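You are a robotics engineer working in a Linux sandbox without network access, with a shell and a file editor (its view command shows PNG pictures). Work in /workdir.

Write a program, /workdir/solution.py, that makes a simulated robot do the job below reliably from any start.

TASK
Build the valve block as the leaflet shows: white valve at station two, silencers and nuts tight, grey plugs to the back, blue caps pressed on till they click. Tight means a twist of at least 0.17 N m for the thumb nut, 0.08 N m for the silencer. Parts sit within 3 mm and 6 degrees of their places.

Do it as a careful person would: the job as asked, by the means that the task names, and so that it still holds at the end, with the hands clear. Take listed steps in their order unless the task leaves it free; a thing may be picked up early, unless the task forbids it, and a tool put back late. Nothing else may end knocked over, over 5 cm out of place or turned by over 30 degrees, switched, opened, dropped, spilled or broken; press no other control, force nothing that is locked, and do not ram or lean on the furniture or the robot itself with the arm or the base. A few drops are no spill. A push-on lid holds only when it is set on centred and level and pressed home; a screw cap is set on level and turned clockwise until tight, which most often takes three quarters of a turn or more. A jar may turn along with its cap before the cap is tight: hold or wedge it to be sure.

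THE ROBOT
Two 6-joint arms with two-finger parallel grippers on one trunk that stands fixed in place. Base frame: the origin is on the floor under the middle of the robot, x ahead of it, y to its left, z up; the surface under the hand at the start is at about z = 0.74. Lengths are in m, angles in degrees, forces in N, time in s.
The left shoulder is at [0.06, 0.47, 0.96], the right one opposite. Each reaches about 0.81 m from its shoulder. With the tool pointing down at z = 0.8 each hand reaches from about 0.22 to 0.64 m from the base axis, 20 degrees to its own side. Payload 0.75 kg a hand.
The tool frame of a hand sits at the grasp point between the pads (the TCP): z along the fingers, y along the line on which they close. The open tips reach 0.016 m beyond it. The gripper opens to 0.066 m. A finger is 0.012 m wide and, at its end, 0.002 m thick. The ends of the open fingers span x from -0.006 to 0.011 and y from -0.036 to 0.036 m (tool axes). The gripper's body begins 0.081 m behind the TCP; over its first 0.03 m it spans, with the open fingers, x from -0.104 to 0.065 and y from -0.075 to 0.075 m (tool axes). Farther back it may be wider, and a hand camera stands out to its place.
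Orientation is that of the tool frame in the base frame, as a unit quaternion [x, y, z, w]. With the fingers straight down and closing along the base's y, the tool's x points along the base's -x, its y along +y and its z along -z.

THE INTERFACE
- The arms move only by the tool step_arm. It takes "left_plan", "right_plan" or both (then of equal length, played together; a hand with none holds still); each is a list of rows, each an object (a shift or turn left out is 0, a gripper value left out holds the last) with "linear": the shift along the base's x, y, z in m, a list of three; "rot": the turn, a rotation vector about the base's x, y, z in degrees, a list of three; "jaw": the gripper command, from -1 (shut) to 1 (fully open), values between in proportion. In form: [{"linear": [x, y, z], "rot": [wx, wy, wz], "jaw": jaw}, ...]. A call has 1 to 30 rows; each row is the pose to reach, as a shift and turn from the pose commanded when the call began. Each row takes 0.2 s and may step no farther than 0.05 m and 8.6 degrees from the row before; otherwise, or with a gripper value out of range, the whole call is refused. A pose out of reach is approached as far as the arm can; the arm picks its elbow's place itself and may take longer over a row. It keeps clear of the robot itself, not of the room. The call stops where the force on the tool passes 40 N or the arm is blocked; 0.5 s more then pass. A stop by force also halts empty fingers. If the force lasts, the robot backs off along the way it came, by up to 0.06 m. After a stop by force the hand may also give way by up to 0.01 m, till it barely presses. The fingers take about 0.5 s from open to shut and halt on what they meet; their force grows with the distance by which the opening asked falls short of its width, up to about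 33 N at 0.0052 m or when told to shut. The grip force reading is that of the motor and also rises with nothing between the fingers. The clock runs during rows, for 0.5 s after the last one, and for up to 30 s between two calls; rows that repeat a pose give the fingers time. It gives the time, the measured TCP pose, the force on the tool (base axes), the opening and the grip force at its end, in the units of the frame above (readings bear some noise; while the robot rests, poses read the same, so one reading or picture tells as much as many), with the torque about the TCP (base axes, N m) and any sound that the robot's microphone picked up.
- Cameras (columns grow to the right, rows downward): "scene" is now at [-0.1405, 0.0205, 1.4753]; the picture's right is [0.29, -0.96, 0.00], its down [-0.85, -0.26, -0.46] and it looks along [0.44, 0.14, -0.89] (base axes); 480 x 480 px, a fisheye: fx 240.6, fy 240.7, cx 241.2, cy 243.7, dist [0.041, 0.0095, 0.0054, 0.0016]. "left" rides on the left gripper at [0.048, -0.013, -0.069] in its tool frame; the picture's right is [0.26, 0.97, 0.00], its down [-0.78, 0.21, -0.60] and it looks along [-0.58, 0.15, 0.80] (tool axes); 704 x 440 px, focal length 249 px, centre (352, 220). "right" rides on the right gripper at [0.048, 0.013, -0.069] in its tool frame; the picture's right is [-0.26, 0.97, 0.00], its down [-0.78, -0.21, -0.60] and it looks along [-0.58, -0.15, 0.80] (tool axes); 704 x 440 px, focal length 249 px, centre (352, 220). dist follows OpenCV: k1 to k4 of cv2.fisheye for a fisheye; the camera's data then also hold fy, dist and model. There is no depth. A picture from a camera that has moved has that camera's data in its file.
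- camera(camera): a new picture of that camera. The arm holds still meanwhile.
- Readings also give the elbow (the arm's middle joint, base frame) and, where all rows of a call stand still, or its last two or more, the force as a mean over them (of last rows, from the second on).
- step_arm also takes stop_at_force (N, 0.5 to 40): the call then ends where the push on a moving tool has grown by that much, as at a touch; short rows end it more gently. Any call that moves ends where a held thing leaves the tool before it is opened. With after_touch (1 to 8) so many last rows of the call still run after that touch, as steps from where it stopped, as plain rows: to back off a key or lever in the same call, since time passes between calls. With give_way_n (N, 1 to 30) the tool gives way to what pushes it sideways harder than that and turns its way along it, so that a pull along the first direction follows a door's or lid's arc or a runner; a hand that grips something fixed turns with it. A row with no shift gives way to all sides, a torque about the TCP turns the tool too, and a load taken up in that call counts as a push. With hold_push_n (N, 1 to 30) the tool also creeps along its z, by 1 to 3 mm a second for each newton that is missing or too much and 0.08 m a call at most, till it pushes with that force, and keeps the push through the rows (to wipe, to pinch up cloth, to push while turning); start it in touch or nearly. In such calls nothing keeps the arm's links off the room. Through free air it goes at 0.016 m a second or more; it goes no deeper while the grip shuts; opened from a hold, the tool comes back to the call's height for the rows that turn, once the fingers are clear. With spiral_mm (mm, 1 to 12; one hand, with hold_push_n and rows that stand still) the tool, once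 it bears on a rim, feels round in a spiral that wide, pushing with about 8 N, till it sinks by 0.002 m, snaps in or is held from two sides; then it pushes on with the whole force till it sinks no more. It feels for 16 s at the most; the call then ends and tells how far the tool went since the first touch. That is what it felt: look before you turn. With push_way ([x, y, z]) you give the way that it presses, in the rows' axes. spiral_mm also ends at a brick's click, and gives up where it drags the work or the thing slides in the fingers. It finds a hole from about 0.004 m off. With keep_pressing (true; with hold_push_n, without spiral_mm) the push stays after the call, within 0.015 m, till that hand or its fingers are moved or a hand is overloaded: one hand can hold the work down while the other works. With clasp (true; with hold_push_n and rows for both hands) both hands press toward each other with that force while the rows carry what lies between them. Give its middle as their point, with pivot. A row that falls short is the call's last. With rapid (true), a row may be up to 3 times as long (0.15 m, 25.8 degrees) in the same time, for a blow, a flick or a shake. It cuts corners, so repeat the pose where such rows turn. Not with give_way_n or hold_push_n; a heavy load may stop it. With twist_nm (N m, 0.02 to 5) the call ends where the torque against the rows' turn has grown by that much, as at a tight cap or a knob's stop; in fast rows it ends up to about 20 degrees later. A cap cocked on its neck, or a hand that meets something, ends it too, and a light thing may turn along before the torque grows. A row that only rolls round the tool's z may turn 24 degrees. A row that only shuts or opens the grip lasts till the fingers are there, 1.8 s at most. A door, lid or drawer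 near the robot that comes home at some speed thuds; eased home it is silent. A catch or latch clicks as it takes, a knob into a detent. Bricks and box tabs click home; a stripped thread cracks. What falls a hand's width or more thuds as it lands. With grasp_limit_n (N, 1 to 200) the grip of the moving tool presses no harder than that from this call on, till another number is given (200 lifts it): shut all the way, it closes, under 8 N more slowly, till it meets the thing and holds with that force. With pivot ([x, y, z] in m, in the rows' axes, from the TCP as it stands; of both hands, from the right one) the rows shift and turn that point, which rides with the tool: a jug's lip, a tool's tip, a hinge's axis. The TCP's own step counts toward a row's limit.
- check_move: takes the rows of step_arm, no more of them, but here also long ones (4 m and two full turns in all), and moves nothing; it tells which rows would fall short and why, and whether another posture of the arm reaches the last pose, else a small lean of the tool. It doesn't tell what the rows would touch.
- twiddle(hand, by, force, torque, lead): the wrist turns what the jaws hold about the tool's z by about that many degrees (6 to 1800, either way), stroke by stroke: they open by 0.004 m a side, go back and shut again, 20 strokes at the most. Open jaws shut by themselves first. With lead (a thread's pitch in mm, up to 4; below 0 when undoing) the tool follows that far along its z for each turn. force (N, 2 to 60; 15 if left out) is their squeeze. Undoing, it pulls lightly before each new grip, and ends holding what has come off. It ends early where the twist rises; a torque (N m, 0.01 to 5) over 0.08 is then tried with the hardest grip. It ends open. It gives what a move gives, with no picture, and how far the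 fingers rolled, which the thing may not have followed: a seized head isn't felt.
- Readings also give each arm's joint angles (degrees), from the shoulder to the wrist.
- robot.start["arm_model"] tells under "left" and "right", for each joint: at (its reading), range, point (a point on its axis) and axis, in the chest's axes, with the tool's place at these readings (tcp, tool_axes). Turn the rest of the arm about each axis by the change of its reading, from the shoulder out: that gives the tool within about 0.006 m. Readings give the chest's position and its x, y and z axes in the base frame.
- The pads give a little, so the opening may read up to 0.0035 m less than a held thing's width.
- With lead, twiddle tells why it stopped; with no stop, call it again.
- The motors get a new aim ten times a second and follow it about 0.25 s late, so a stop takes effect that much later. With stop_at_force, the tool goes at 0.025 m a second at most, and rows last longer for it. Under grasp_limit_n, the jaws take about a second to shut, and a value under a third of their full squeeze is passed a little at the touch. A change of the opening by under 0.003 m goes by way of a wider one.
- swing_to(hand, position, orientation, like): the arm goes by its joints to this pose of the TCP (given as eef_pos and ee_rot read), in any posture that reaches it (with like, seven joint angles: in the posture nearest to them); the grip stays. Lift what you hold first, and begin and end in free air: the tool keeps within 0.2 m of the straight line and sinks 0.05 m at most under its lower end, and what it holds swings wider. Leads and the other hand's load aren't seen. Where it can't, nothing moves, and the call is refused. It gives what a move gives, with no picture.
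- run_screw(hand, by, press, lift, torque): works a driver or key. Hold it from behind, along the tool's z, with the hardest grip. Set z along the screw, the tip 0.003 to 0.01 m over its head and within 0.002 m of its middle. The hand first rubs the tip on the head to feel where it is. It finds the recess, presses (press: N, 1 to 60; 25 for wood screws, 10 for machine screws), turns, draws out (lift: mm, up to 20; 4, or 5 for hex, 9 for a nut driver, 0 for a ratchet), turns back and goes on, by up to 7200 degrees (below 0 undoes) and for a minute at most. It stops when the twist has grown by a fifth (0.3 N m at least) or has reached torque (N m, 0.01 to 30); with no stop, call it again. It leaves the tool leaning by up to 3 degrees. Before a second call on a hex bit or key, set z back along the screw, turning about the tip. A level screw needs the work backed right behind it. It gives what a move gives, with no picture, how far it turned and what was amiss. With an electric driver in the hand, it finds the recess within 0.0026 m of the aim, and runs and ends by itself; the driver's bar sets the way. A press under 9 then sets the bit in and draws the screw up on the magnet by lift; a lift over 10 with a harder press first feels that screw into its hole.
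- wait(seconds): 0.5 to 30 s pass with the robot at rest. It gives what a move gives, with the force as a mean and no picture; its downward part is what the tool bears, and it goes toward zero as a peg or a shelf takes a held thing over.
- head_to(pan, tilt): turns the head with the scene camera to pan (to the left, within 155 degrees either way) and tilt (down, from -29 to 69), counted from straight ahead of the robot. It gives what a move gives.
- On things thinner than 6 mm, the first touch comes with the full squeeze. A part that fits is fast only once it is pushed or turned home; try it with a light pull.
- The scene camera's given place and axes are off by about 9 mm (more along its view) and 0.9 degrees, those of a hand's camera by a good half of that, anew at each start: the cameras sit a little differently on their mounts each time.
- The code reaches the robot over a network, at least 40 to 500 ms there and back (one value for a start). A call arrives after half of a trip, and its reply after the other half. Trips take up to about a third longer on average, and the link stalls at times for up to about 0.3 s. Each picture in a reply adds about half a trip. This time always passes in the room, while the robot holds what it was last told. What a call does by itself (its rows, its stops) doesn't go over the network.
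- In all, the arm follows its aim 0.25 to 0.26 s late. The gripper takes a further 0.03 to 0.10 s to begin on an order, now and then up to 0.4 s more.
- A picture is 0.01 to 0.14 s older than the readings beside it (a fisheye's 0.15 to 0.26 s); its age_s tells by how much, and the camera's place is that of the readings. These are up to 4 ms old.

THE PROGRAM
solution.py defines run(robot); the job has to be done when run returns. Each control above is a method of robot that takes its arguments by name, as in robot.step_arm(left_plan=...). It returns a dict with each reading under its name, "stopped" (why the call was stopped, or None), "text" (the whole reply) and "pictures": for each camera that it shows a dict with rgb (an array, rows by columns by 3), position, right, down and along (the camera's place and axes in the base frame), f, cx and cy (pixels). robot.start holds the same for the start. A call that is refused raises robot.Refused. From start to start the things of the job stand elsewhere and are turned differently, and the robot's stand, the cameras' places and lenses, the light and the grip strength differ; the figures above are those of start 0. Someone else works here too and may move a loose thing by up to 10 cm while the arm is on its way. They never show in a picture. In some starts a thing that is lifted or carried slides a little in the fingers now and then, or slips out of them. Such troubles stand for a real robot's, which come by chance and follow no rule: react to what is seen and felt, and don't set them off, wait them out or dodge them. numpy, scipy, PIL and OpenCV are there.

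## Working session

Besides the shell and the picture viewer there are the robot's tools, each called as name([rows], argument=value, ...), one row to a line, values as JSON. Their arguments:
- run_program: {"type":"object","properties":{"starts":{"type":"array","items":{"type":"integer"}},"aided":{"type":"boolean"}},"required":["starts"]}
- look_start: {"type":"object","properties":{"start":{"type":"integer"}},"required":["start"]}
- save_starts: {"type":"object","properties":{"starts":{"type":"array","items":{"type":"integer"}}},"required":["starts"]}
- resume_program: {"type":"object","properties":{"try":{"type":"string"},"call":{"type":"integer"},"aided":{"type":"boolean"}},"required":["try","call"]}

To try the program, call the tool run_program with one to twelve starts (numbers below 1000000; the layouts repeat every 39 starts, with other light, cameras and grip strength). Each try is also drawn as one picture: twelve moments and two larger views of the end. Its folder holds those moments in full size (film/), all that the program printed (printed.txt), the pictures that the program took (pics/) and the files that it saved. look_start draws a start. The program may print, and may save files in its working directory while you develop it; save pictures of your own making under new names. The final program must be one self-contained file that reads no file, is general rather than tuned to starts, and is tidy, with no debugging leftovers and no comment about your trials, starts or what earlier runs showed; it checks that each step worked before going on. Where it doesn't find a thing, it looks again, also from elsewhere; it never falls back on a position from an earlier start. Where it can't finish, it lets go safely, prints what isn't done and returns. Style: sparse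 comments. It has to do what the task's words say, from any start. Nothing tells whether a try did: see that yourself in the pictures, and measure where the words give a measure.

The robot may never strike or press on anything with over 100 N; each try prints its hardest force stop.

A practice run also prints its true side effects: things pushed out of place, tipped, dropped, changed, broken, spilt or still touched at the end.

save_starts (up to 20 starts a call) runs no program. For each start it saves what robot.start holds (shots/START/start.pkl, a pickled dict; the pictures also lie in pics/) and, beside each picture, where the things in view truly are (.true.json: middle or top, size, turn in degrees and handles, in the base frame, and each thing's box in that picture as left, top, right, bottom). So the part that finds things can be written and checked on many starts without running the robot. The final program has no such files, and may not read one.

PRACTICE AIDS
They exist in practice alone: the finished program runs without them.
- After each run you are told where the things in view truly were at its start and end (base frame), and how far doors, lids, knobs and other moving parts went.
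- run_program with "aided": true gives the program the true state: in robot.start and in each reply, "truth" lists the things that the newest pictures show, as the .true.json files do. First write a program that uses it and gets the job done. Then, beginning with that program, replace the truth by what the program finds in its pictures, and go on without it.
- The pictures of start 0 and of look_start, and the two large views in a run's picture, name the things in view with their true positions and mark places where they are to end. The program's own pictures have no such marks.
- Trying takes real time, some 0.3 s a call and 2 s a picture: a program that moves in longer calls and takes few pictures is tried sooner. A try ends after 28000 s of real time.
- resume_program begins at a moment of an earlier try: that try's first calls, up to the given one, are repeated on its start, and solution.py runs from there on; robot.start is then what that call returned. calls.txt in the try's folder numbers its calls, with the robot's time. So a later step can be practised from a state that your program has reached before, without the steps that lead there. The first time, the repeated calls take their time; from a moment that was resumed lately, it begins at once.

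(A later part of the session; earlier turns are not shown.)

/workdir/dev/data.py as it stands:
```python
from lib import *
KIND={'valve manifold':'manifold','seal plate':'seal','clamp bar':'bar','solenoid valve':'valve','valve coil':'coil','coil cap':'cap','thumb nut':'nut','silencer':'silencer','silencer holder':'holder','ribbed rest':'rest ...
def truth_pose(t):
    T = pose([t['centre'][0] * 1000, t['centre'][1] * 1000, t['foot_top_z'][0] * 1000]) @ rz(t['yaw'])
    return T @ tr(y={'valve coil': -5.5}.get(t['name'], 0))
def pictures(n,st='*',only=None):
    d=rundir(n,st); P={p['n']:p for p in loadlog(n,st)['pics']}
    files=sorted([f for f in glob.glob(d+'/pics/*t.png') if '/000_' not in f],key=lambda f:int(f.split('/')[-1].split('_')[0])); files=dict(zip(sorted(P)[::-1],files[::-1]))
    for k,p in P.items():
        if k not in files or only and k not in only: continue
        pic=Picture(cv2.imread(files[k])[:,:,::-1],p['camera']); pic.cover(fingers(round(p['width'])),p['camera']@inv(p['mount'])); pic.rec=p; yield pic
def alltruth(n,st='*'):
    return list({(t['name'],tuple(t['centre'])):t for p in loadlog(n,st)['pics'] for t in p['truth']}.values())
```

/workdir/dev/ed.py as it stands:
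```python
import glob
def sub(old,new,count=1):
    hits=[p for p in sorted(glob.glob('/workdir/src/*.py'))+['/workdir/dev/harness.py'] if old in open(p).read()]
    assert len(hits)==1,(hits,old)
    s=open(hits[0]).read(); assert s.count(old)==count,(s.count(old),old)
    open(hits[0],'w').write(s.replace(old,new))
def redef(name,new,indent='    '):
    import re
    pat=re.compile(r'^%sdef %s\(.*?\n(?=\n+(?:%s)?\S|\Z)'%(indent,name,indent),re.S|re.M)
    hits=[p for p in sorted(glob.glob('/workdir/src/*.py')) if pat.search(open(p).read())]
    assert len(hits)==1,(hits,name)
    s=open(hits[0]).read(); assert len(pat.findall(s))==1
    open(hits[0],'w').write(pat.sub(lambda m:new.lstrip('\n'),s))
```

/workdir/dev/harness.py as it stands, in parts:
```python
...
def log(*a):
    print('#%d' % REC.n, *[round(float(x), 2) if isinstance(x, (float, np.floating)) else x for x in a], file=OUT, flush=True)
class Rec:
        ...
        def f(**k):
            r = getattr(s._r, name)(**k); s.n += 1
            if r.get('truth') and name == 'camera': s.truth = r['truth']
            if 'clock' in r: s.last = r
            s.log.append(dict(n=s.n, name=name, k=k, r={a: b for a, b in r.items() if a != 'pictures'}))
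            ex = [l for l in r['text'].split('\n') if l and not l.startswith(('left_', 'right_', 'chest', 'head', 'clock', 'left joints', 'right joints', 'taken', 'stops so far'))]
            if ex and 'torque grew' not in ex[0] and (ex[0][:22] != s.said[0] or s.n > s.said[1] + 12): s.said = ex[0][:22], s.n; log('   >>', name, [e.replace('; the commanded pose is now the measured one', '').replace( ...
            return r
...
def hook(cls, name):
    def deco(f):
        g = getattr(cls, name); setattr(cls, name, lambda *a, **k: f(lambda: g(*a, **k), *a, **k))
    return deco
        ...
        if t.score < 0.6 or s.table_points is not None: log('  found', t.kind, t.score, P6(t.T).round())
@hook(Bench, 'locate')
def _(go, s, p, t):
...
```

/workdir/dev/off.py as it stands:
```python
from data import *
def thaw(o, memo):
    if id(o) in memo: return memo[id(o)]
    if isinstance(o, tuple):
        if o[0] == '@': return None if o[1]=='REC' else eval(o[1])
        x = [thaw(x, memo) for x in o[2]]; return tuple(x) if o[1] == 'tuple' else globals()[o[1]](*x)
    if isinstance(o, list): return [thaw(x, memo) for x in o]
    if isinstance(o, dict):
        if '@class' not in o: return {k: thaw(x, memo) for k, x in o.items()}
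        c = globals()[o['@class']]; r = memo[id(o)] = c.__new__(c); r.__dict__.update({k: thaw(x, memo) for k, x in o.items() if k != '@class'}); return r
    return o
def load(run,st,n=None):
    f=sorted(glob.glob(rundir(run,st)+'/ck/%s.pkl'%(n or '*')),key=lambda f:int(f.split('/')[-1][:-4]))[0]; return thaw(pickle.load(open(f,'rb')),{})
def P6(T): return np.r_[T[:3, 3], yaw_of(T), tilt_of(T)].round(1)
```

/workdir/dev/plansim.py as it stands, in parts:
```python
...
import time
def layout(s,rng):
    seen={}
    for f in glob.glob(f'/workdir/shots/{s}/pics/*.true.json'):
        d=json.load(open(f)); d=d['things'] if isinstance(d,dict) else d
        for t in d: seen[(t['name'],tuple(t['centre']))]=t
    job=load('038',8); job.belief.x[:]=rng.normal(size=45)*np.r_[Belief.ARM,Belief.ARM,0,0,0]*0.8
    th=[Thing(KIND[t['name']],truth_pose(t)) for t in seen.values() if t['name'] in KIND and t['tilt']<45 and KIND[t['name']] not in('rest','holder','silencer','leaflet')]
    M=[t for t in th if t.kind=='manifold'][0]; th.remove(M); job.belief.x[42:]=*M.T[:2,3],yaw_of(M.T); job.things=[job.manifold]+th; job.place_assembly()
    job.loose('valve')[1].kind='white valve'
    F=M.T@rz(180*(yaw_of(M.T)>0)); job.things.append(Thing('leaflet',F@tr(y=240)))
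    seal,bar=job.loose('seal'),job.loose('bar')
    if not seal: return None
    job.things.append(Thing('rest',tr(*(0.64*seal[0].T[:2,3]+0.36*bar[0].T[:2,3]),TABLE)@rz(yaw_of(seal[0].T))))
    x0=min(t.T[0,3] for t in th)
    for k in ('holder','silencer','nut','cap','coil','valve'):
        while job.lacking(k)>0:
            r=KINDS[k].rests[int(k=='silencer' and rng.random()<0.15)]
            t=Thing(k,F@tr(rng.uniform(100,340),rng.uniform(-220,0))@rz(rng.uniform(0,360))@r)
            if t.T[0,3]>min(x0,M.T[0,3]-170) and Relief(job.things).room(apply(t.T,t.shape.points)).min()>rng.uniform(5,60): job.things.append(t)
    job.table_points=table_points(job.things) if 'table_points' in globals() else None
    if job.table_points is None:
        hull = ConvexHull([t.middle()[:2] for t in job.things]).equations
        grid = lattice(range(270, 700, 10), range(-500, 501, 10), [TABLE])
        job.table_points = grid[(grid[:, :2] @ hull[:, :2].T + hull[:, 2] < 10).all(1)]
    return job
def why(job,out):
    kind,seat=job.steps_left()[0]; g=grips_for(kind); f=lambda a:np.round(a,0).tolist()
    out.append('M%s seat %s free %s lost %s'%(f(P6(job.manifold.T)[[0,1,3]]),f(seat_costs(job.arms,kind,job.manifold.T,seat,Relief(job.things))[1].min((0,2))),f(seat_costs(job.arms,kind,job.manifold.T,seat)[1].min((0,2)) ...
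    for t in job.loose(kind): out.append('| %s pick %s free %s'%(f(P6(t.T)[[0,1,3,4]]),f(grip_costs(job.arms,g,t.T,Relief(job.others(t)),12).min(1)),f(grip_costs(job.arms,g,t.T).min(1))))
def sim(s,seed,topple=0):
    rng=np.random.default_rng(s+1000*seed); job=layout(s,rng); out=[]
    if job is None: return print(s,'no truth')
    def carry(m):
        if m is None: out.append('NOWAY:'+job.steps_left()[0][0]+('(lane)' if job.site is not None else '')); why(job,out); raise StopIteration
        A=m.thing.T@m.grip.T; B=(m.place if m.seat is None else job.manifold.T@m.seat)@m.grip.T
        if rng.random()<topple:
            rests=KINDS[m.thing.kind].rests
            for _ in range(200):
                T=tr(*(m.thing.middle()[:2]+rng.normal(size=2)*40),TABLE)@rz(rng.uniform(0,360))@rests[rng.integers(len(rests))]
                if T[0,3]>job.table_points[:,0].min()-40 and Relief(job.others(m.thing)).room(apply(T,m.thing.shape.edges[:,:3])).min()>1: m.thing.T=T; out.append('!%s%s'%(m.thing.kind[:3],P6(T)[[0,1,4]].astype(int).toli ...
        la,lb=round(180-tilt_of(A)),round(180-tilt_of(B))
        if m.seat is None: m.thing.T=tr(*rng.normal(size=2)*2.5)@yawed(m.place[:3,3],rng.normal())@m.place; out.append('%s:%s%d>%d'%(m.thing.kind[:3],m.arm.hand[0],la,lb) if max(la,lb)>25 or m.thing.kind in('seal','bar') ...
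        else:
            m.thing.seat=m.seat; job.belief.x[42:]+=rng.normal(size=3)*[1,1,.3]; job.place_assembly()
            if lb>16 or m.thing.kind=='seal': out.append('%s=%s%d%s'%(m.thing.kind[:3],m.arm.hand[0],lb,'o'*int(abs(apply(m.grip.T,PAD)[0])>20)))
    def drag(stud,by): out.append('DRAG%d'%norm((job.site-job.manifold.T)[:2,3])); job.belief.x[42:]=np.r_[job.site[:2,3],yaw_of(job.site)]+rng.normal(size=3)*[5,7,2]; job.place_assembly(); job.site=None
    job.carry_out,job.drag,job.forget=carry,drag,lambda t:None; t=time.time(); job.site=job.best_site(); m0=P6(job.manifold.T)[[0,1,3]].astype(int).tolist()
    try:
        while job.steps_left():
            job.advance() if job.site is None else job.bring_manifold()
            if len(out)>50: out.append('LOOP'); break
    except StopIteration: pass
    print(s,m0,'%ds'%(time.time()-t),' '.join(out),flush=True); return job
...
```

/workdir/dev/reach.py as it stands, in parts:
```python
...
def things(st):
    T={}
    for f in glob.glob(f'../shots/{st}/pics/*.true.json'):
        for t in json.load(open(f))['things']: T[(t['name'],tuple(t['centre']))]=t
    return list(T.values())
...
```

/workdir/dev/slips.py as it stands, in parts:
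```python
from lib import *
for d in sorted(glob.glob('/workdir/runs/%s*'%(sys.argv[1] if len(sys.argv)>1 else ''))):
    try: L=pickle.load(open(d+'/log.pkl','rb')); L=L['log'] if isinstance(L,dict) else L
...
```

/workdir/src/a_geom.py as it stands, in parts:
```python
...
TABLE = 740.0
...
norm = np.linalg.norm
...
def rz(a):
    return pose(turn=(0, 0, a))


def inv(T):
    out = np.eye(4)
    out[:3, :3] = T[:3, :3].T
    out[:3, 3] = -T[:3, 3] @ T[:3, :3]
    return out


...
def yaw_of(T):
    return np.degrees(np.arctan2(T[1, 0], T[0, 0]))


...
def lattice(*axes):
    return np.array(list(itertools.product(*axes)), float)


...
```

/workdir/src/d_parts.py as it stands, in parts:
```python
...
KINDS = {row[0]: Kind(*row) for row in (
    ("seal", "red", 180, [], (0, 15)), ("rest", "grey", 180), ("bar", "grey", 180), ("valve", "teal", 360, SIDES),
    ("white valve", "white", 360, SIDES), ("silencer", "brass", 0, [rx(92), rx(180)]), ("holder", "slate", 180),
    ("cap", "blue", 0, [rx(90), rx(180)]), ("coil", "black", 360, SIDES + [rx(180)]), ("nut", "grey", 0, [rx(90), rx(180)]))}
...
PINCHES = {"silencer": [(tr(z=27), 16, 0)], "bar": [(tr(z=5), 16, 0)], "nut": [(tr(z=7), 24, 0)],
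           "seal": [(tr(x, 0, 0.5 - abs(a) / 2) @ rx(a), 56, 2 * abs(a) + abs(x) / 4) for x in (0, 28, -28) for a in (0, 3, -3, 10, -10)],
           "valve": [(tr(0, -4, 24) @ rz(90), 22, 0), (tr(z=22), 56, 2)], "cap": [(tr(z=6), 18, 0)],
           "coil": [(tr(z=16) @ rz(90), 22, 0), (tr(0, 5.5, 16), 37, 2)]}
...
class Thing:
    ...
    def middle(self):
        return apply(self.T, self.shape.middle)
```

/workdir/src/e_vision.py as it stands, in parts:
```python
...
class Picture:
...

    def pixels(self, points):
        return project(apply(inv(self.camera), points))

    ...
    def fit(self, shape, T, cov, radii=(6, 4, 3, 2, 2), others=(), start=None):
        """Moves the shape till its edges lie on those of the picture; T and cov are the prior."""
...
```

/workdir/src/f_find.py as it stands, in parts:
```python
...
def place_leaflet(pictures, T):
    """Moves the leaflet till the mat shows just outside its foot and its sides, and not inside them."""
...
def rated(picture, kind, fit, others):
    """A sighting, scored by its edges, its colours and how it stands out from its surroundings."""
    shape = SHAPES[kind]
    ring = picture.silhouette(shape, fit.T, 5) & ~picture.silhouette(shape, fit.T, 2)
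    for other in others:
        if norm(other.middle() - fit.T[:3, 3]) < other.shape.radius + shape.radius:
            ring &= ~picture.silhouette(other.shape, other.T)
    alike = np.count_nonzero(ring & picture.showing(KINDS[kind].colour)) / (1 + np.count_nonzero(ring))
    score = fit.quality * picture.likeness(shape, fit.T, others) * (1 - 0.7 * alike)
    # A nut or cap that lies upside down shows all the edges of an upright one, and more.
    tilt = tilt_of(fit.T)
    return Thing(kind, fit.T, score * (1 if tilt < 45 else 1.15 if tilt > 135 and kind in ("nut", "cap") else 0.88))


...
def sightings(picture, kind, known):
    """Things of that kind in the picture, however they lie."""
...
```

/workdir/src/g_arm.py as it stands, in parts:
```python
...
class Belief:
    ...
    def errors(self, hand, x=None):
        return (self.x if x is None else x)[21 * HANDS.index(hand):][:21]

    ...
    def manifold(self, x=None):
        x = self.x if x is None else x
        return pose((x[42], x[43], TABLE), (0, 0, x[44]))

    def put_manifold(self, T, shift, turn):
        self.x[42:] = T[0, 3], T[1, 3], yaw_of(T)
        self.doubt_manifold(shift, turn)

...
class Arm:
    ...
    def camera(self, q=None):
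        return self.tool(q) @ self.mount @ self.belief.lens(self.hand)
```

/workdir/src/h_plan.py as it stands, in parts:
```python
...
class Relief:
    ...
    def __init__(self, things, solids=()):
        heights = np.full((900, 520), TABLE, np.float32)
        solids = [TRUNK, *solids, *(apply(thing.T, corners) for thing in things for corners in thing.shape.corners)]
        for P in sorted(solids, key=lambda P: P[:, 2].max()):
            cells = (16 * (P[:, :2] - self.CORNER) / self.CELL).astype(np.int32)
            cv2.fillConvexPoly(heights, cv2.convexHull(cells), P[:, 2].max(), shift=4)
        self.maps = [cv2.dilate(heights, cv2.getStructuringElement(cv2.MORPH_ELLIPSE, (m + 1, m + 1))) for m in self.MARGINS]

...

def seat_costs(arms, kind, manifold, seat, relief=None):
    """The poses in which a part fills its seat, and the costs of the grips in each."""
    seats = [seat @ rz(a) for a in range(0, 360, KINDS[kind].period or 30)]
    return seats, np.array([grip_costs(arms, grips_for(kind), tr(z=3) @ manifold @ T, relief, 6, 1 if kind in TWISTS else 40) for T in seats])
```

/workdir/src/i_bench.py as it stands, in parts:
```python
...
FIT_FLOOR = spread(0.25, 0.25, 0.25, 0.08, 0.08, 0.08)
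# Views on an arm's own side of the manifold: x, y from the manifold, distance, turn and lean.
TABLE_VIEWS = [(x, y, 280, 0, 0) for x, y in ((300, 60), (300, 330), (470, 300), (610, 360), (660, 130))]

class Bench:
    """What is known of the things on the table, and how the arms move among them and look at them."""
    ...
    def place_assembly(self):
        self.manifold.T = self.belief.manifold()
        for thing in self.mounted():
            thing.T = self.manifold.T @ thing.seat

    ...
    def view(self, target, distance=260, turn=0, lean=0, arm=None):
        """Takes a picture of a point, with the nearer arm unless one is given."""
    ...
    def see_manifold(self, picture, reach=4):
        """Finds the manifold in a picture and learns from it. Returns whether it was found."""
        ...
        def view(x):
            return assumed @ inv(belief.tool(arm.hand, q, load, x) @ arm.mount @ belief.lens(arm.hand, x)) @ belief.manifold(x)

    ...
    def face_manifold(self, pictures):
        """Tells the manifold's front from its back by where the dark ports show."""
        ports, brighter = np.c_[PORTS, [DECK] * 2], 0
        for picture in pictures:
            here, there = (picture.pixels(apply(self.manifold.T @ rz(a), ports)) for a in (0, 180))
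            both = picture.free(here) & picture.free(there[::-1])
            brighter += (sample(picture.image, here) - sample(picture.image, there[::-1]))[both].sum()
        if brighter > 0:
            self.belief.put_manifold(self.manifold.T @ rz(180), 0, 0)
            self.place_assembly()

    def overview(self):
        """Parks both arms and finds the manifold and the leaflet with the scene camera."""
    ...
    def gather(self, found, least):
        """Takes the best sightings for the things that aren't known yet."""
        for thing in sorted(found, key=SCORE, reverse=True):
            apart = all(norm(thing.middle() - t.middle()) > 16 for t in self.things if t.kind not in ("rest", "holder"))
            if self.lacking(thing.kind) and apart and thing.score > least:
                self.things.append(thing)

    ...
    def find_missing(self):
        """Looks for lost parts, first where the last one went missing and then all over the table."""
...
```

View /tmp/a.png

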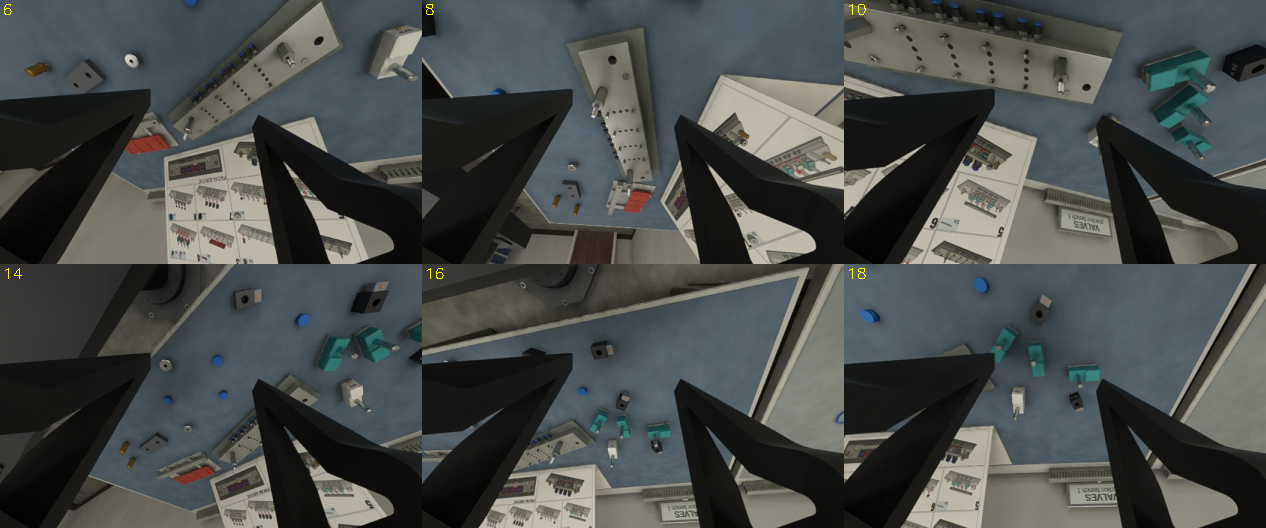

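```bash
cd /workdir/dev && cat > /tmp/e7.py <<'EOF'
from ed import *
redef('tour','''
    def tour(self, views, arms=None):
        for arm in arms or self.arms:
            side = 1 if arm.hand == "left" else -1
            for x, y, distance, turn, lean in views:
                yield self.view(np.array([x, self.manifold.T[1, 3] + side * y, TABLE + 15]), distance, side * turn, lean, arm)
''')
redef('survey','''
    def calibrate(self, pictures, earlier):
        """Learns an arm's errors from its pictures, in one order after another till they all agree."""
        belief, results = self.belief, []
        x, cov = belief.x, belief.cov
        for first in range(len(pictures)):
            belief.x, belief.cov, used = x.copy(), cov.copy(), list(earlier)
            for picture in pictures[first:] + pictures[:first]:
                used.append(picture.renewed())
                if self.see_manifold(picture):
                    self.face_manifold([p.renewed() for p in used])
            qualities = [p.renewed().fit(self.manifold.shape, belief.manifold(), FIT_FLOOR, (2, 2)).quality for p in pictures]
            results.append((np.mean(qualities), belief.x, belief.cov))
            if min(qualities) > 0.66:
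                break
        quality, belief.x, belief.cov = max(results, key=lambda result: result[0])
        self.place_assembly()
        return quality

    def survey(self):
        leaflet = self.overview()
        self.things.append(leaflet)
        behind, pictures = inv(self.manifold.T) @ leaflet.T, []
        for arm in self.arms:
            views = list(self.tour([(self.manifold.T[0, 3], *view) for view in MANIFOLD_VIEWS], [arm]))
            self.calibrate(views, pictures)
            for picture in self.tour(TABLE_VIEWS, [arm]):
                self.see_manifold(picture)
                views.append(picture)
            pictures += views
        pictures = [picture.renewed() for picture in pictures]
        leaflet.T = place_leaflet(pictures, self.manifold.T @ rz(180 * (yaw_of(self.manifold.T) > 0)) @ behind)
        for kind in KINDS:
            found = [thing for picture in pictures for thing in sightings(picture, kind, self.things)]
            self.gather(found, 0.4 if kind in PINCHES else 0.25)
        self.find_missing()
        hull = ConvexHull([t.middle()[:2] for t in self.things]).equations
        grid = lattice(range(270, 700, 10), range(-500, 501, 10), [TABLE])
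        self.table_points = grid[(grid[:, :2] @ hull[:, :2].T + hull[:, 2] < 10).all(1)]
''')
sub('''TABLE_VIEWS = [''','''MANIFOLD_VIEWS = [(0, 280, 0, 0), (90, 230, -60, 0), (100, 210, 70, 0), (30, 230, 0, 35)]
TABLE_VIEWS = [''')
sub('''    def pixels(self, points):''','''    def renewed(self):
        """Takes the camera's pose from what is now known of the arm."""
        self.camera = self.arm.camera(self.q)
        return self

    def pixels(self, points):''')
sub('''    # A nut or cap that''','''    score *= min(1, 1.25 - norm((fit.T - picture.camera)[:3, 3]) / 1200)
    # A nut or cap that''')
sub('''@hook(Bench, 'locate')''','''@hook(Bench, 'calibrate')
def _(go, s, ps, e):
    r = go(); log('CAL', r, s.belief.errors(ps[0].arm.hand)[:6].round(1)); return r
@hook(Bench, 'locate')''')
sub('''    if abs(d).max() > 1.5: log('manifold\'''','''    if abs(d).max() > 2.5 and JOB.table_points is not None: log('manifold\'''')
EOF
python - < /tmp/e7.py; cat > cal5.py <<'EOF'
from off import *
import time
_see=Bench.see_manifold; N=[0]
def see(s,*a): N[0]+=1; return _see(s,*a)
Bench.see_manifold=see
for d in sorted(sum([glob.glob('/workdir/runs/%s*'%r) for r in sys.argv[1:]],[])):
    run,st=d.split('/')[-1].split('_start'); job=load(run,st); P=list(pictures(run,st,range(43))); old=job.belief.x.copy()
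    job.belief.__init__(); job.belief.put_manifold([T for k,T,_,_ in P[0].rec['things'] if k=='manifold'][0],14,2); job.things=[job.manifold]; job.place_assembly(); done=[]; out=[]; t=time.time()
    for arm in job.arms:
        V=[p for p in P if p.rec['hand']==arm.hand]
        for p in V: p.arm,p.q=arm,p.rec['q']
        N[0]=0; q=job.calibrate(V[:4],done); done+=V[:4]; out.append((round(float(q),2),N[0],job.belief.errors(arm.hand)[[0,3,4,5]].round(1).tolist()))
    print(st,round(time.time()-t),out,P6(job.manifold.T)[[0,1,3]],flush=True)
EOF
(python cal5.py 039 > /tmp/p0.txt 2>&1 &) ; python cal5.py 040 > /tmp/p1.txt 2>&1; sleep 15; cat /tmp/p0.txt /tmp/p1.txt
```

```text
40 5 [(0.81, 4, [0.6, -0.5, 1.1, -2.3]), (0.76, 4, [-0.0, 1.4, 0.4, -1.3])] [ 539.5  -27.2 -112.2]
41 10 [(0.78, 4, [-0.3, -1.9, 0.5, -0.8]), (0.71, 16, [-0.3, 3.4, -0.0, -2.0])] [424.2 -32.5 -93.8]
43 7 [(0.75, 8, [0.4, -0.3, 0.5, -3.7]), (0.84, 4, [0.1, -0.3, 0.6, 0.8])] [495.1 -61.1 -87.8]
44 4 [(0.79, 4, [0.0, 0.9, 4.1, -1.7]), (0.83, 4, [-0.2, 1.2, 1.7, 1.1])] [481.  -32.1 -88.5]
45 4 [(0.72, 4, [0.1, -1.4, 0.2, -0.7]), (0.85, 4, [-0.1, 0.8, -0.7, -1.6])] [ 554.4    8.2 -100.4]
48 5 [(0.83, 4, [0.2, 0.5, 0.4, 0.3]), (0.84, 4, [0.4, -0.7, -2.4, 1.8])] [470.2  66.9 -92. ]
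49 4 [(0.75, 4, [-0.7, 2.0, 1.5, -0.5]), (0.78, 4, [0.1, -0.2, 1.9, 0.5])] [459.  -22.6 -90.1]
50 3 [(0.74, 4, [0.3, 0.2, -0.1, 1.7]), (0.8, 4, [-0.4, 2.1, 0.1, -0.3])] [489.6  28.9 -90.8]
51 5 [(0.75, 4, [-0.2, -4.4, 1.8, 0.2]), (0.8, 4, [-0.9, 4.5, -0.3, -0.2])] [544.5  38.4 -72.8]
52 5 [(0.78, 4, [0.4, -3.7, -0.7, 4.3]), (0.81, 4, [-0.4, 0.1, 0.9, -0.3])] [512.1   2.6 -81.3]
54 5 [(0.78, 4, [-0.3, 0.7, 0.7, -3.0]), (0.76, 4, [-0.0, 0.8, -0.2, 2.2])] [481.   53.2 -89.3]
55 4 [(0.82, 4, [0.1, 1.1, -1.5, 0.3]), (0.83, 4, [-0.3, 2.4, -1.7, -2.8])] [ 489.1 -125.3  -89.5]
56 15 [(0.7, 16, [0.4, -2.2, -0.7, -2.6]), (0.7, 8, [-1.1, 4.5, 1.5, -2.7])] [ 569.2 -145.2   91. ]
57 4 [(0.8, 4, [-0.1, -3.5, 1.8, -4.1]), (0.83, 4, [0.9, -4.7, 1.4, 2.7])] [553.4  43.  -74.6]
58 4 [(0.79, 4, [0.2, -2.8, 0.7, 0.5]), (0.8, 4, [1.0, -4.5, 1.5, 1.7])] [436.4  65.8 -90.4]
59 4 [(0.8, 4, [0.2, 4.1, 0.3, -1.6]), (0.87, 4, [-0.8, 3.0, 1.5, -1.7])] [502.7 -88.6 -87.3]
```

```bash
cd /workdir/dev && python - <<'EOF'
s=open('plansim.py').read()
a=s.index('def layout'); b=s.index('def why')
s=s[:a]+'''def layout(s,rng):
    for d in sorted(glob.glob('/workdir/runs/*_start*'))[::-1]:
        run,st=d.split('/')[-1].split('_start')
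        if int(run)>=27 and int(st)%39==s and st!='43' and os.path.isdir(d+'/ck') and min(int(f[:-4]) for f in os.listdir(d+'/ck'))<100: return load(run,st)
'''+s[b:]
s=s.replace("return print(s,'no truth')","return").replace(" lost %s'","%s'").replace(",None))\n",",''))\n")
open('plansim.py','w').write(s)
EOF
(timeout 570 python plansim.py "range(0,39,2)" 0 > /tmp/p0.txt 2>&1 &) ; timeout 570 python plansim.py "range(1,39,2)" 0 > /tmp/p1.txt 2>&1; sleep 5; sort -n /tmp/p0.txt /tmp/p1.txt | cut -c1-300
```

```text
                                ~~~^^^^^^^^^^^^^^^^^^^^^^^^^^^^^^^^^^^^^^^^^^^^^^^^^^^^^^^^^^^^^^^^^
    for s in eval(sys.argv[1]): sim(s,int(sys.argv[2]),float(sys.argv[3]) if len(sys.argv)>3 else 0)
    job.advance() if job.site is None else job.bring_manifold()
    ~~~~~~~~~~~^^
  File "/workdir/dev/plansim.py", line 31, in sim
  File "/workdir/dev/plansim.py", line 36, in <module>
  File "<string>", line 1346, in find_missing
  File "<string>", line 1669, in advance
AttributeError: 'Job' object has no attribute 'last_loss'
Traceback (most recent call last):
1 [539, -29, -112] 27s cap nut DRAG93 sil sea=r15 val:l30>30 val nut coi
```

```bash
cd /workdir/dev && python - <<'EOF'
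s=open('plansim.py').read()
s=s.replace("    def carry(m):","    job.last_loss=None\n    if len(job.things)<22: return print(s,'incomplete')\n    def carry(m):")
open('plansim.py','w').write(s)
EOF
timeout 570 python plansim.py "range(3,39,2)" 0 > /tmp/p1.txt 2>&1; sleep 5; sort -n /tmp/p0.txt /tmp/p1.txt | cut -c1-300
```

```text
0 [514, 10, -101] 50s whi cap nut DRAG93 sil sil sil:r47>45 sea=r15 nut
2 [425, -33, -93] 13s sil sea=r8 val val coi:l38>37 cap=r22
3 incomplete
5 [480, -34, -88] 24s cap DRAG30 sil sea=r8 val val nut coi=l22 coi coi
6 [551, 9, -100] 24s cap cap coi coi nut DRAG114 sil sea=r15 nut coi=l22
7 incomplete
8 [418, -39, -91] 24s sil sea=r0 whi val val nut coi NOWAY:coil M[425.0, -39.0, -90.0] seat [25.0, 0.0] free [21.0, 0.0] | [668.0, 248.0, -179.0, 0.0] pick [inf, inf] free [9.0, inf]
9 [470, 65, -92] 32s sil sea=r22o bar:r0>0 NOWAY:nut M[473.0, 64.0, -91.0] seat [inf, inf] free [inf, inf] | [354.0, -106.0, 0.0, 0.0] pick [5.0, 0.0] free [5.0, 0.0]
10 [458, -24, -90] 23s DRAG31 sil sea=r8 val=l22 val nut coi cap=l23 cap
11 [490, 24, -91] 17s cap cap nut nut DRAG50 sil sea=r15 val=l23 coi=l30 cap=l22
12 [544, 39, -72] 35s cap nut DRAG110 sil sea=r22 cap bar:r0>0 coi:l38>52 coi=l37
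13 [512, 4, -81] 24s cap cap coi DRAG70 sil sea=r15 val:l30>30 nut coi cap=l22
14 [590, 23, -93] 28s cap cap cap coi nut DRAG135 sil NOWAY:seal M[469.0, 63.0, -90.0] seat [1.0, 17.0] free [1.0, 14.0] | [633.0, -303.0, 102.0, 0.0] pick [inf, 11.0] free [inf, 11.0]
15 [482, 52, -89] 18s cap cap DRAG30 sil sea=r22 bar:r0>0 coi:l30>30 coi=l22
16 [489, -126, -89] 75s whi cap cap nut DRAG52 NOWAY:silencer M[441.0, -113.0, -94.0] seat [inf, inf] free [inf, inf] | [309.0, -267.0, 0.0, 0.0] pick [inf, 0.0] free [inf, 0.0] | [431.0, -491.0, -0.0, 0.0] pick [inf, 0.0] free [inf, 0.0]
17 [566, -147, 91] 77s sil cap cap cap cap nut DRAG130 NOWAY:silencer M[436.0, -151.0, 85.0] seat [inf, inf] free [inf, inf] | [372.0, -448.0, 0.0, 0.0] pick [inf, 0.0] free [inf, 0.0]
19 [437, 67, -90] 24s sil sil:r39>52 sea=r22 bar:r0>0 bar:l30>30
21 incomplete
23 incomplete
31 [424, -18, -96] 16s sil sea=r8 val coi=l22
```

```bash
cd /workdir; ls; ls src dev; wc -l src/*; cat dev/mk.sh; cat dev/ex1.py
```

```text
dev
pics
runs
shots
solution.py
src
src_bak6
start0
dev:
arm0.py
c_kin_old.py
cal1.pkl
cal1.py
cal2.py
cal3.py
cal4.py
cal5.py
calls.py
cals.pkl
chk.py
col.py
data.py
det.py
det2.py
dims.py
ed.py
ex1.py
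ex2.py
ex3.py
ex_common.py
fing.py
fit0.py
fr.py
fr2.py
g.sh
harness.py
jac.py
kin0.py
leaflets.pkl
lib.py
ls.py
man.py
mk.sh
mont.py
mv.py
o.sh
off.py
ov.py
parts0.py
plansim.py
r.sh
reach.py
rec.py
sc.py
show.py
slips.py
t1.py
top.py
zoom.py

src:
a_geom.py
b_shape.py
c_kin.py
d_parts.py
e_vision.py
f_find.py
g_arm.py
h_plan.py
i_bench.py
j_job.py
k_run.py
  106 src/a_geom.py
  140 src/b_shape.py
   44 src/c_kin.py
  156 src/d_parts.py
  204 src/e_vision.py
  134 src/f_find.py
  260 src/g_arm.py
  101 src/h_plan.py
  264 src/i_bench.py
  407 src/j_job.py
   10 src/k_run.py
 1826 total
#!/bin/bash
# mk.sh experiment.py [run call]
cd /workdir; cat src/[a-z]_*.py dev/harness.py dev/$1 > solution.py
if [ -n "$2" ]; then echo "RESUME=('$2',$3)" >> solution.py; else echo "RESUME=None" >> solution.py; fi
python -c "import ast;ast.parse(open('solution.py').read())"
def main(job):
    if not RESUME: job.survey(); job.site = job.best_site()
    try:
        while job.steps_left(): job.fill_seat()
        checkpoint('end')
        log('DOUBTFUL', [t.kind for t in job.doubtful()])
    except Trouble: pass
    job.finish()
```

```bash
cd /workdir; cat src/h_plan.py src/k_run.py
```

```text
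# ---------------------------------------------------------------- planning

Grip = collections.namedtuple("Grip", "T width cost")
Move = collections.namedtuple("Move", "thing arm grip place seat")
HANDLING = 14.0
TRUNK = lattice((60, 165), (-890, 890), [885])


@functools.lru_cache(None)
def hand_points(width):
    """Points on the fingers, and sparser ones on the camera and the gripper's body."""
    tips = [(x, side * (width / 2 + y), 16 - d) for side in (-1, 1) for d in range(0, 57, 4)
            for x in np.linspace(-1.7 - 0.364 * d, 8 + 0.21 * d, 4 + d // 8) for y in np.linspace(0.1 * d, 2.4 + 0.433 * d, 2 + d // 20)]
    body = [(x, side * (width / 2 + y), -50) for side in (-1, 1) for x in range(-30, 27, 8) for y in (6, 13, 20, 28)]
    body += list(itertools.product((40, 50, 60), range(-25, 26, 10), [-60]))
    body += list(itertools.product(range(-30, 31, 10), range(-75, 76, 10), [-81]))
    body += list(itertools.product(range(-104, -30, 10), range(-25, 26, 10), [-81]))
    body += list(itertools.product([-104], (-25, 25), [-125])) + list(itertools.product((-40, 40), (-40, 40), (-150, -200)))
    return np.array(tips), np.array(body, float)


def over_table(T, width, depth=0):
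    """The tool's pose, raised if its fingers would be more than depth under the table's top."""
    return tr(z=max(0, TABLE - depth - apply(T, hand_points(round(width))[0])[:, 2].min())) @ T


class Relief:
    """A height map of what stands on the table, widened by several margins."""
    CELL, CORNER, MARGINS = 2.0, np.array([60.0, -900.0]), (2, 4, 6, 10, 14)

    def __init__(self, things, solids=()):
        heights = np.full((900, 520), TABLE, np.float32)
        solids = [TRUNK, *solids, *(apply(thing.T, corners) for thing in things for corners in thing.shape.corners)]
        for P in sorted(solids, key=lambda P: P[:, 2].max()):
            cells = (16 * (P[:, :2] - self.CORNER) / self.CELL).astype(np.int32)
            cv2.fillConvexPoly(heights, cv2.convexHull(cells), P[:, 2].max(), shift=4)
        self.maps = [cv2.dilate(heights, cv2.getStructuringElement(cv2.MORPH_ELLIPSE, (m + 1, m + 1))) for m in self.MARGINS]

    def cells(self, points):
        cells = np.clip((points[..., :2] - self.CORNER) / self.CELL + 0.5, 0, (519, 899)).astype(int)
        return cells[..., 1], cells[..., 0]

    def over(self, points, level):
        """How far the lowest of the points is over the relief."""
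        return (points[..., 2] - self.maps[level][self.cells(points)]).min(-1)

    def room(self, points):
        """How far each point is from the nearest thing, seen from above."""
        return self.CELL * cv2.distanceTransform(np.uint8(self.maps[0] == TABLE), cv2.DIST_L2, 5)[self.cells(points)]

    def crowding(self, tools, width):
        """For each tool pose, a cost that grows as the hand's room shrinks."""
        tips, body = (apply(tools, P) for P in hand_points(round(width)))
        costs = np.full(len(tools), np.inf)
        for level, cost in ((2, 0), (1, 3), (0, 12)):
            left = np.flatnonzero(costs > cost)
            costs[left[(self.over(tips[left], level) > -2.5) & (self.over(body[left], level + 2) > 3 + 4 * level)]] = cost
        return costs


def viewpoint(arm, relief, target, distance, turn=0, lean=0):
    """A tool pose, as near to the asked one as the arm allows, whose camera shows the target."""
    toward = target - SHOULDER[arm.hand]
    yaw = np.degrees(np.arctan2(toward[1], toward[0]))
    options = lattice(turn * np.array([1, 0.7, 0.4, 0]), range(0, 55, 6), distance + np.array([0, 30, 60, 100, 150]))
    tools = np.array([rz(yaw + a) @ DOWN @ ry(-b) for a, b, _ in options])
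    tools[:, :3, 3] = [target - apply(T @ arm.mount, d * unit([0, -0.3, 1])) for T, d in zip(tools, options[:, 2])]
    costs = arm.strain(tools) + relief.crowding(tr(z=-30) @ tools, OPEN) + norm((options - [turn, lean, distance]) / [8, 5, 15], axis=1)
    return tools[costs.argmin()] if costs.min() < np.inf else None


def pinches(frame, yaws, width, cost, pad=PAD):
    return [Grip(frame @ rz(yaw) @ DOWN @ ry(lean) @ tr(*-pad), width, cost) for yaw in yaws for lean in np.arange(-180, 180, 7.5)]


@functools.lru_cache(None)
def grips_for(kind):
    turns, pad = np.arange(0, 360, 180 if KINDS[kind].period else 30), PAD * [kind not in TWISTS, 1, 1]
    return [grip for frame, width, cost in PINCHES[kind] for grip in pinches(frame, turns, width, cost, pad)]


def grip_costs(arms, grips, T, relief=None, play=0, lean=58):
    """For each arm and grip, the cost of holding a part at T and of opening the jaws by play there."""
    tools, widths, costs = (np.array(column) for column in zip(*grips))
    tools = T @ tools
    leans = np.degrees(np.arccos(np.clip(-tools[:, 2, 2], -1, 1)))
    table = np.full((len(arms), len(grips)), np.inf)
    for width in np.unique(widths):
        k = np.flatnonzero((widths == width) & (leans < lean) & (abs(tools[:, 2, 1]) < 0.2))
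        table[:, k] = [np.maximum(arm.strain(tools[k]), arm.strain(tr(z=40) @ tools[k])) for arm in arms]
        k = k[np.isfinite(table[:, k]).any(0)]
        table[:, k] += costs[k] + (leans[k] / 10) ** 2 + (relief.crowding(tools[k], min(OPEN, width + play)) if relief else 0)
    return table


def seat_costs(arms, kind, manifold, seat, relief=None):
    """The poses in which a part fills its seat, and the costs of the grips in each."""
    seats = [seat @ rz(a) for a in range(0, 360, KINDS[kind].period or 30)]
    return seats, np.array([grip_costs(arms, grips_for(kind), tr(z=3) @ manifold @ T, relief, 6, 1 if kind in TWISTS else 40) for T in seats])


def run(robot):
    job = Job(robot)
    try:
        job.build()
    except (Trouble, robot.Refused) as trouble:
        left = ", ".join(kind for kind, _ in job.steps_left()) or "the last check"
        print(f"Stopped: {trouble}. Not done: {left}.")
    job.finish()
```

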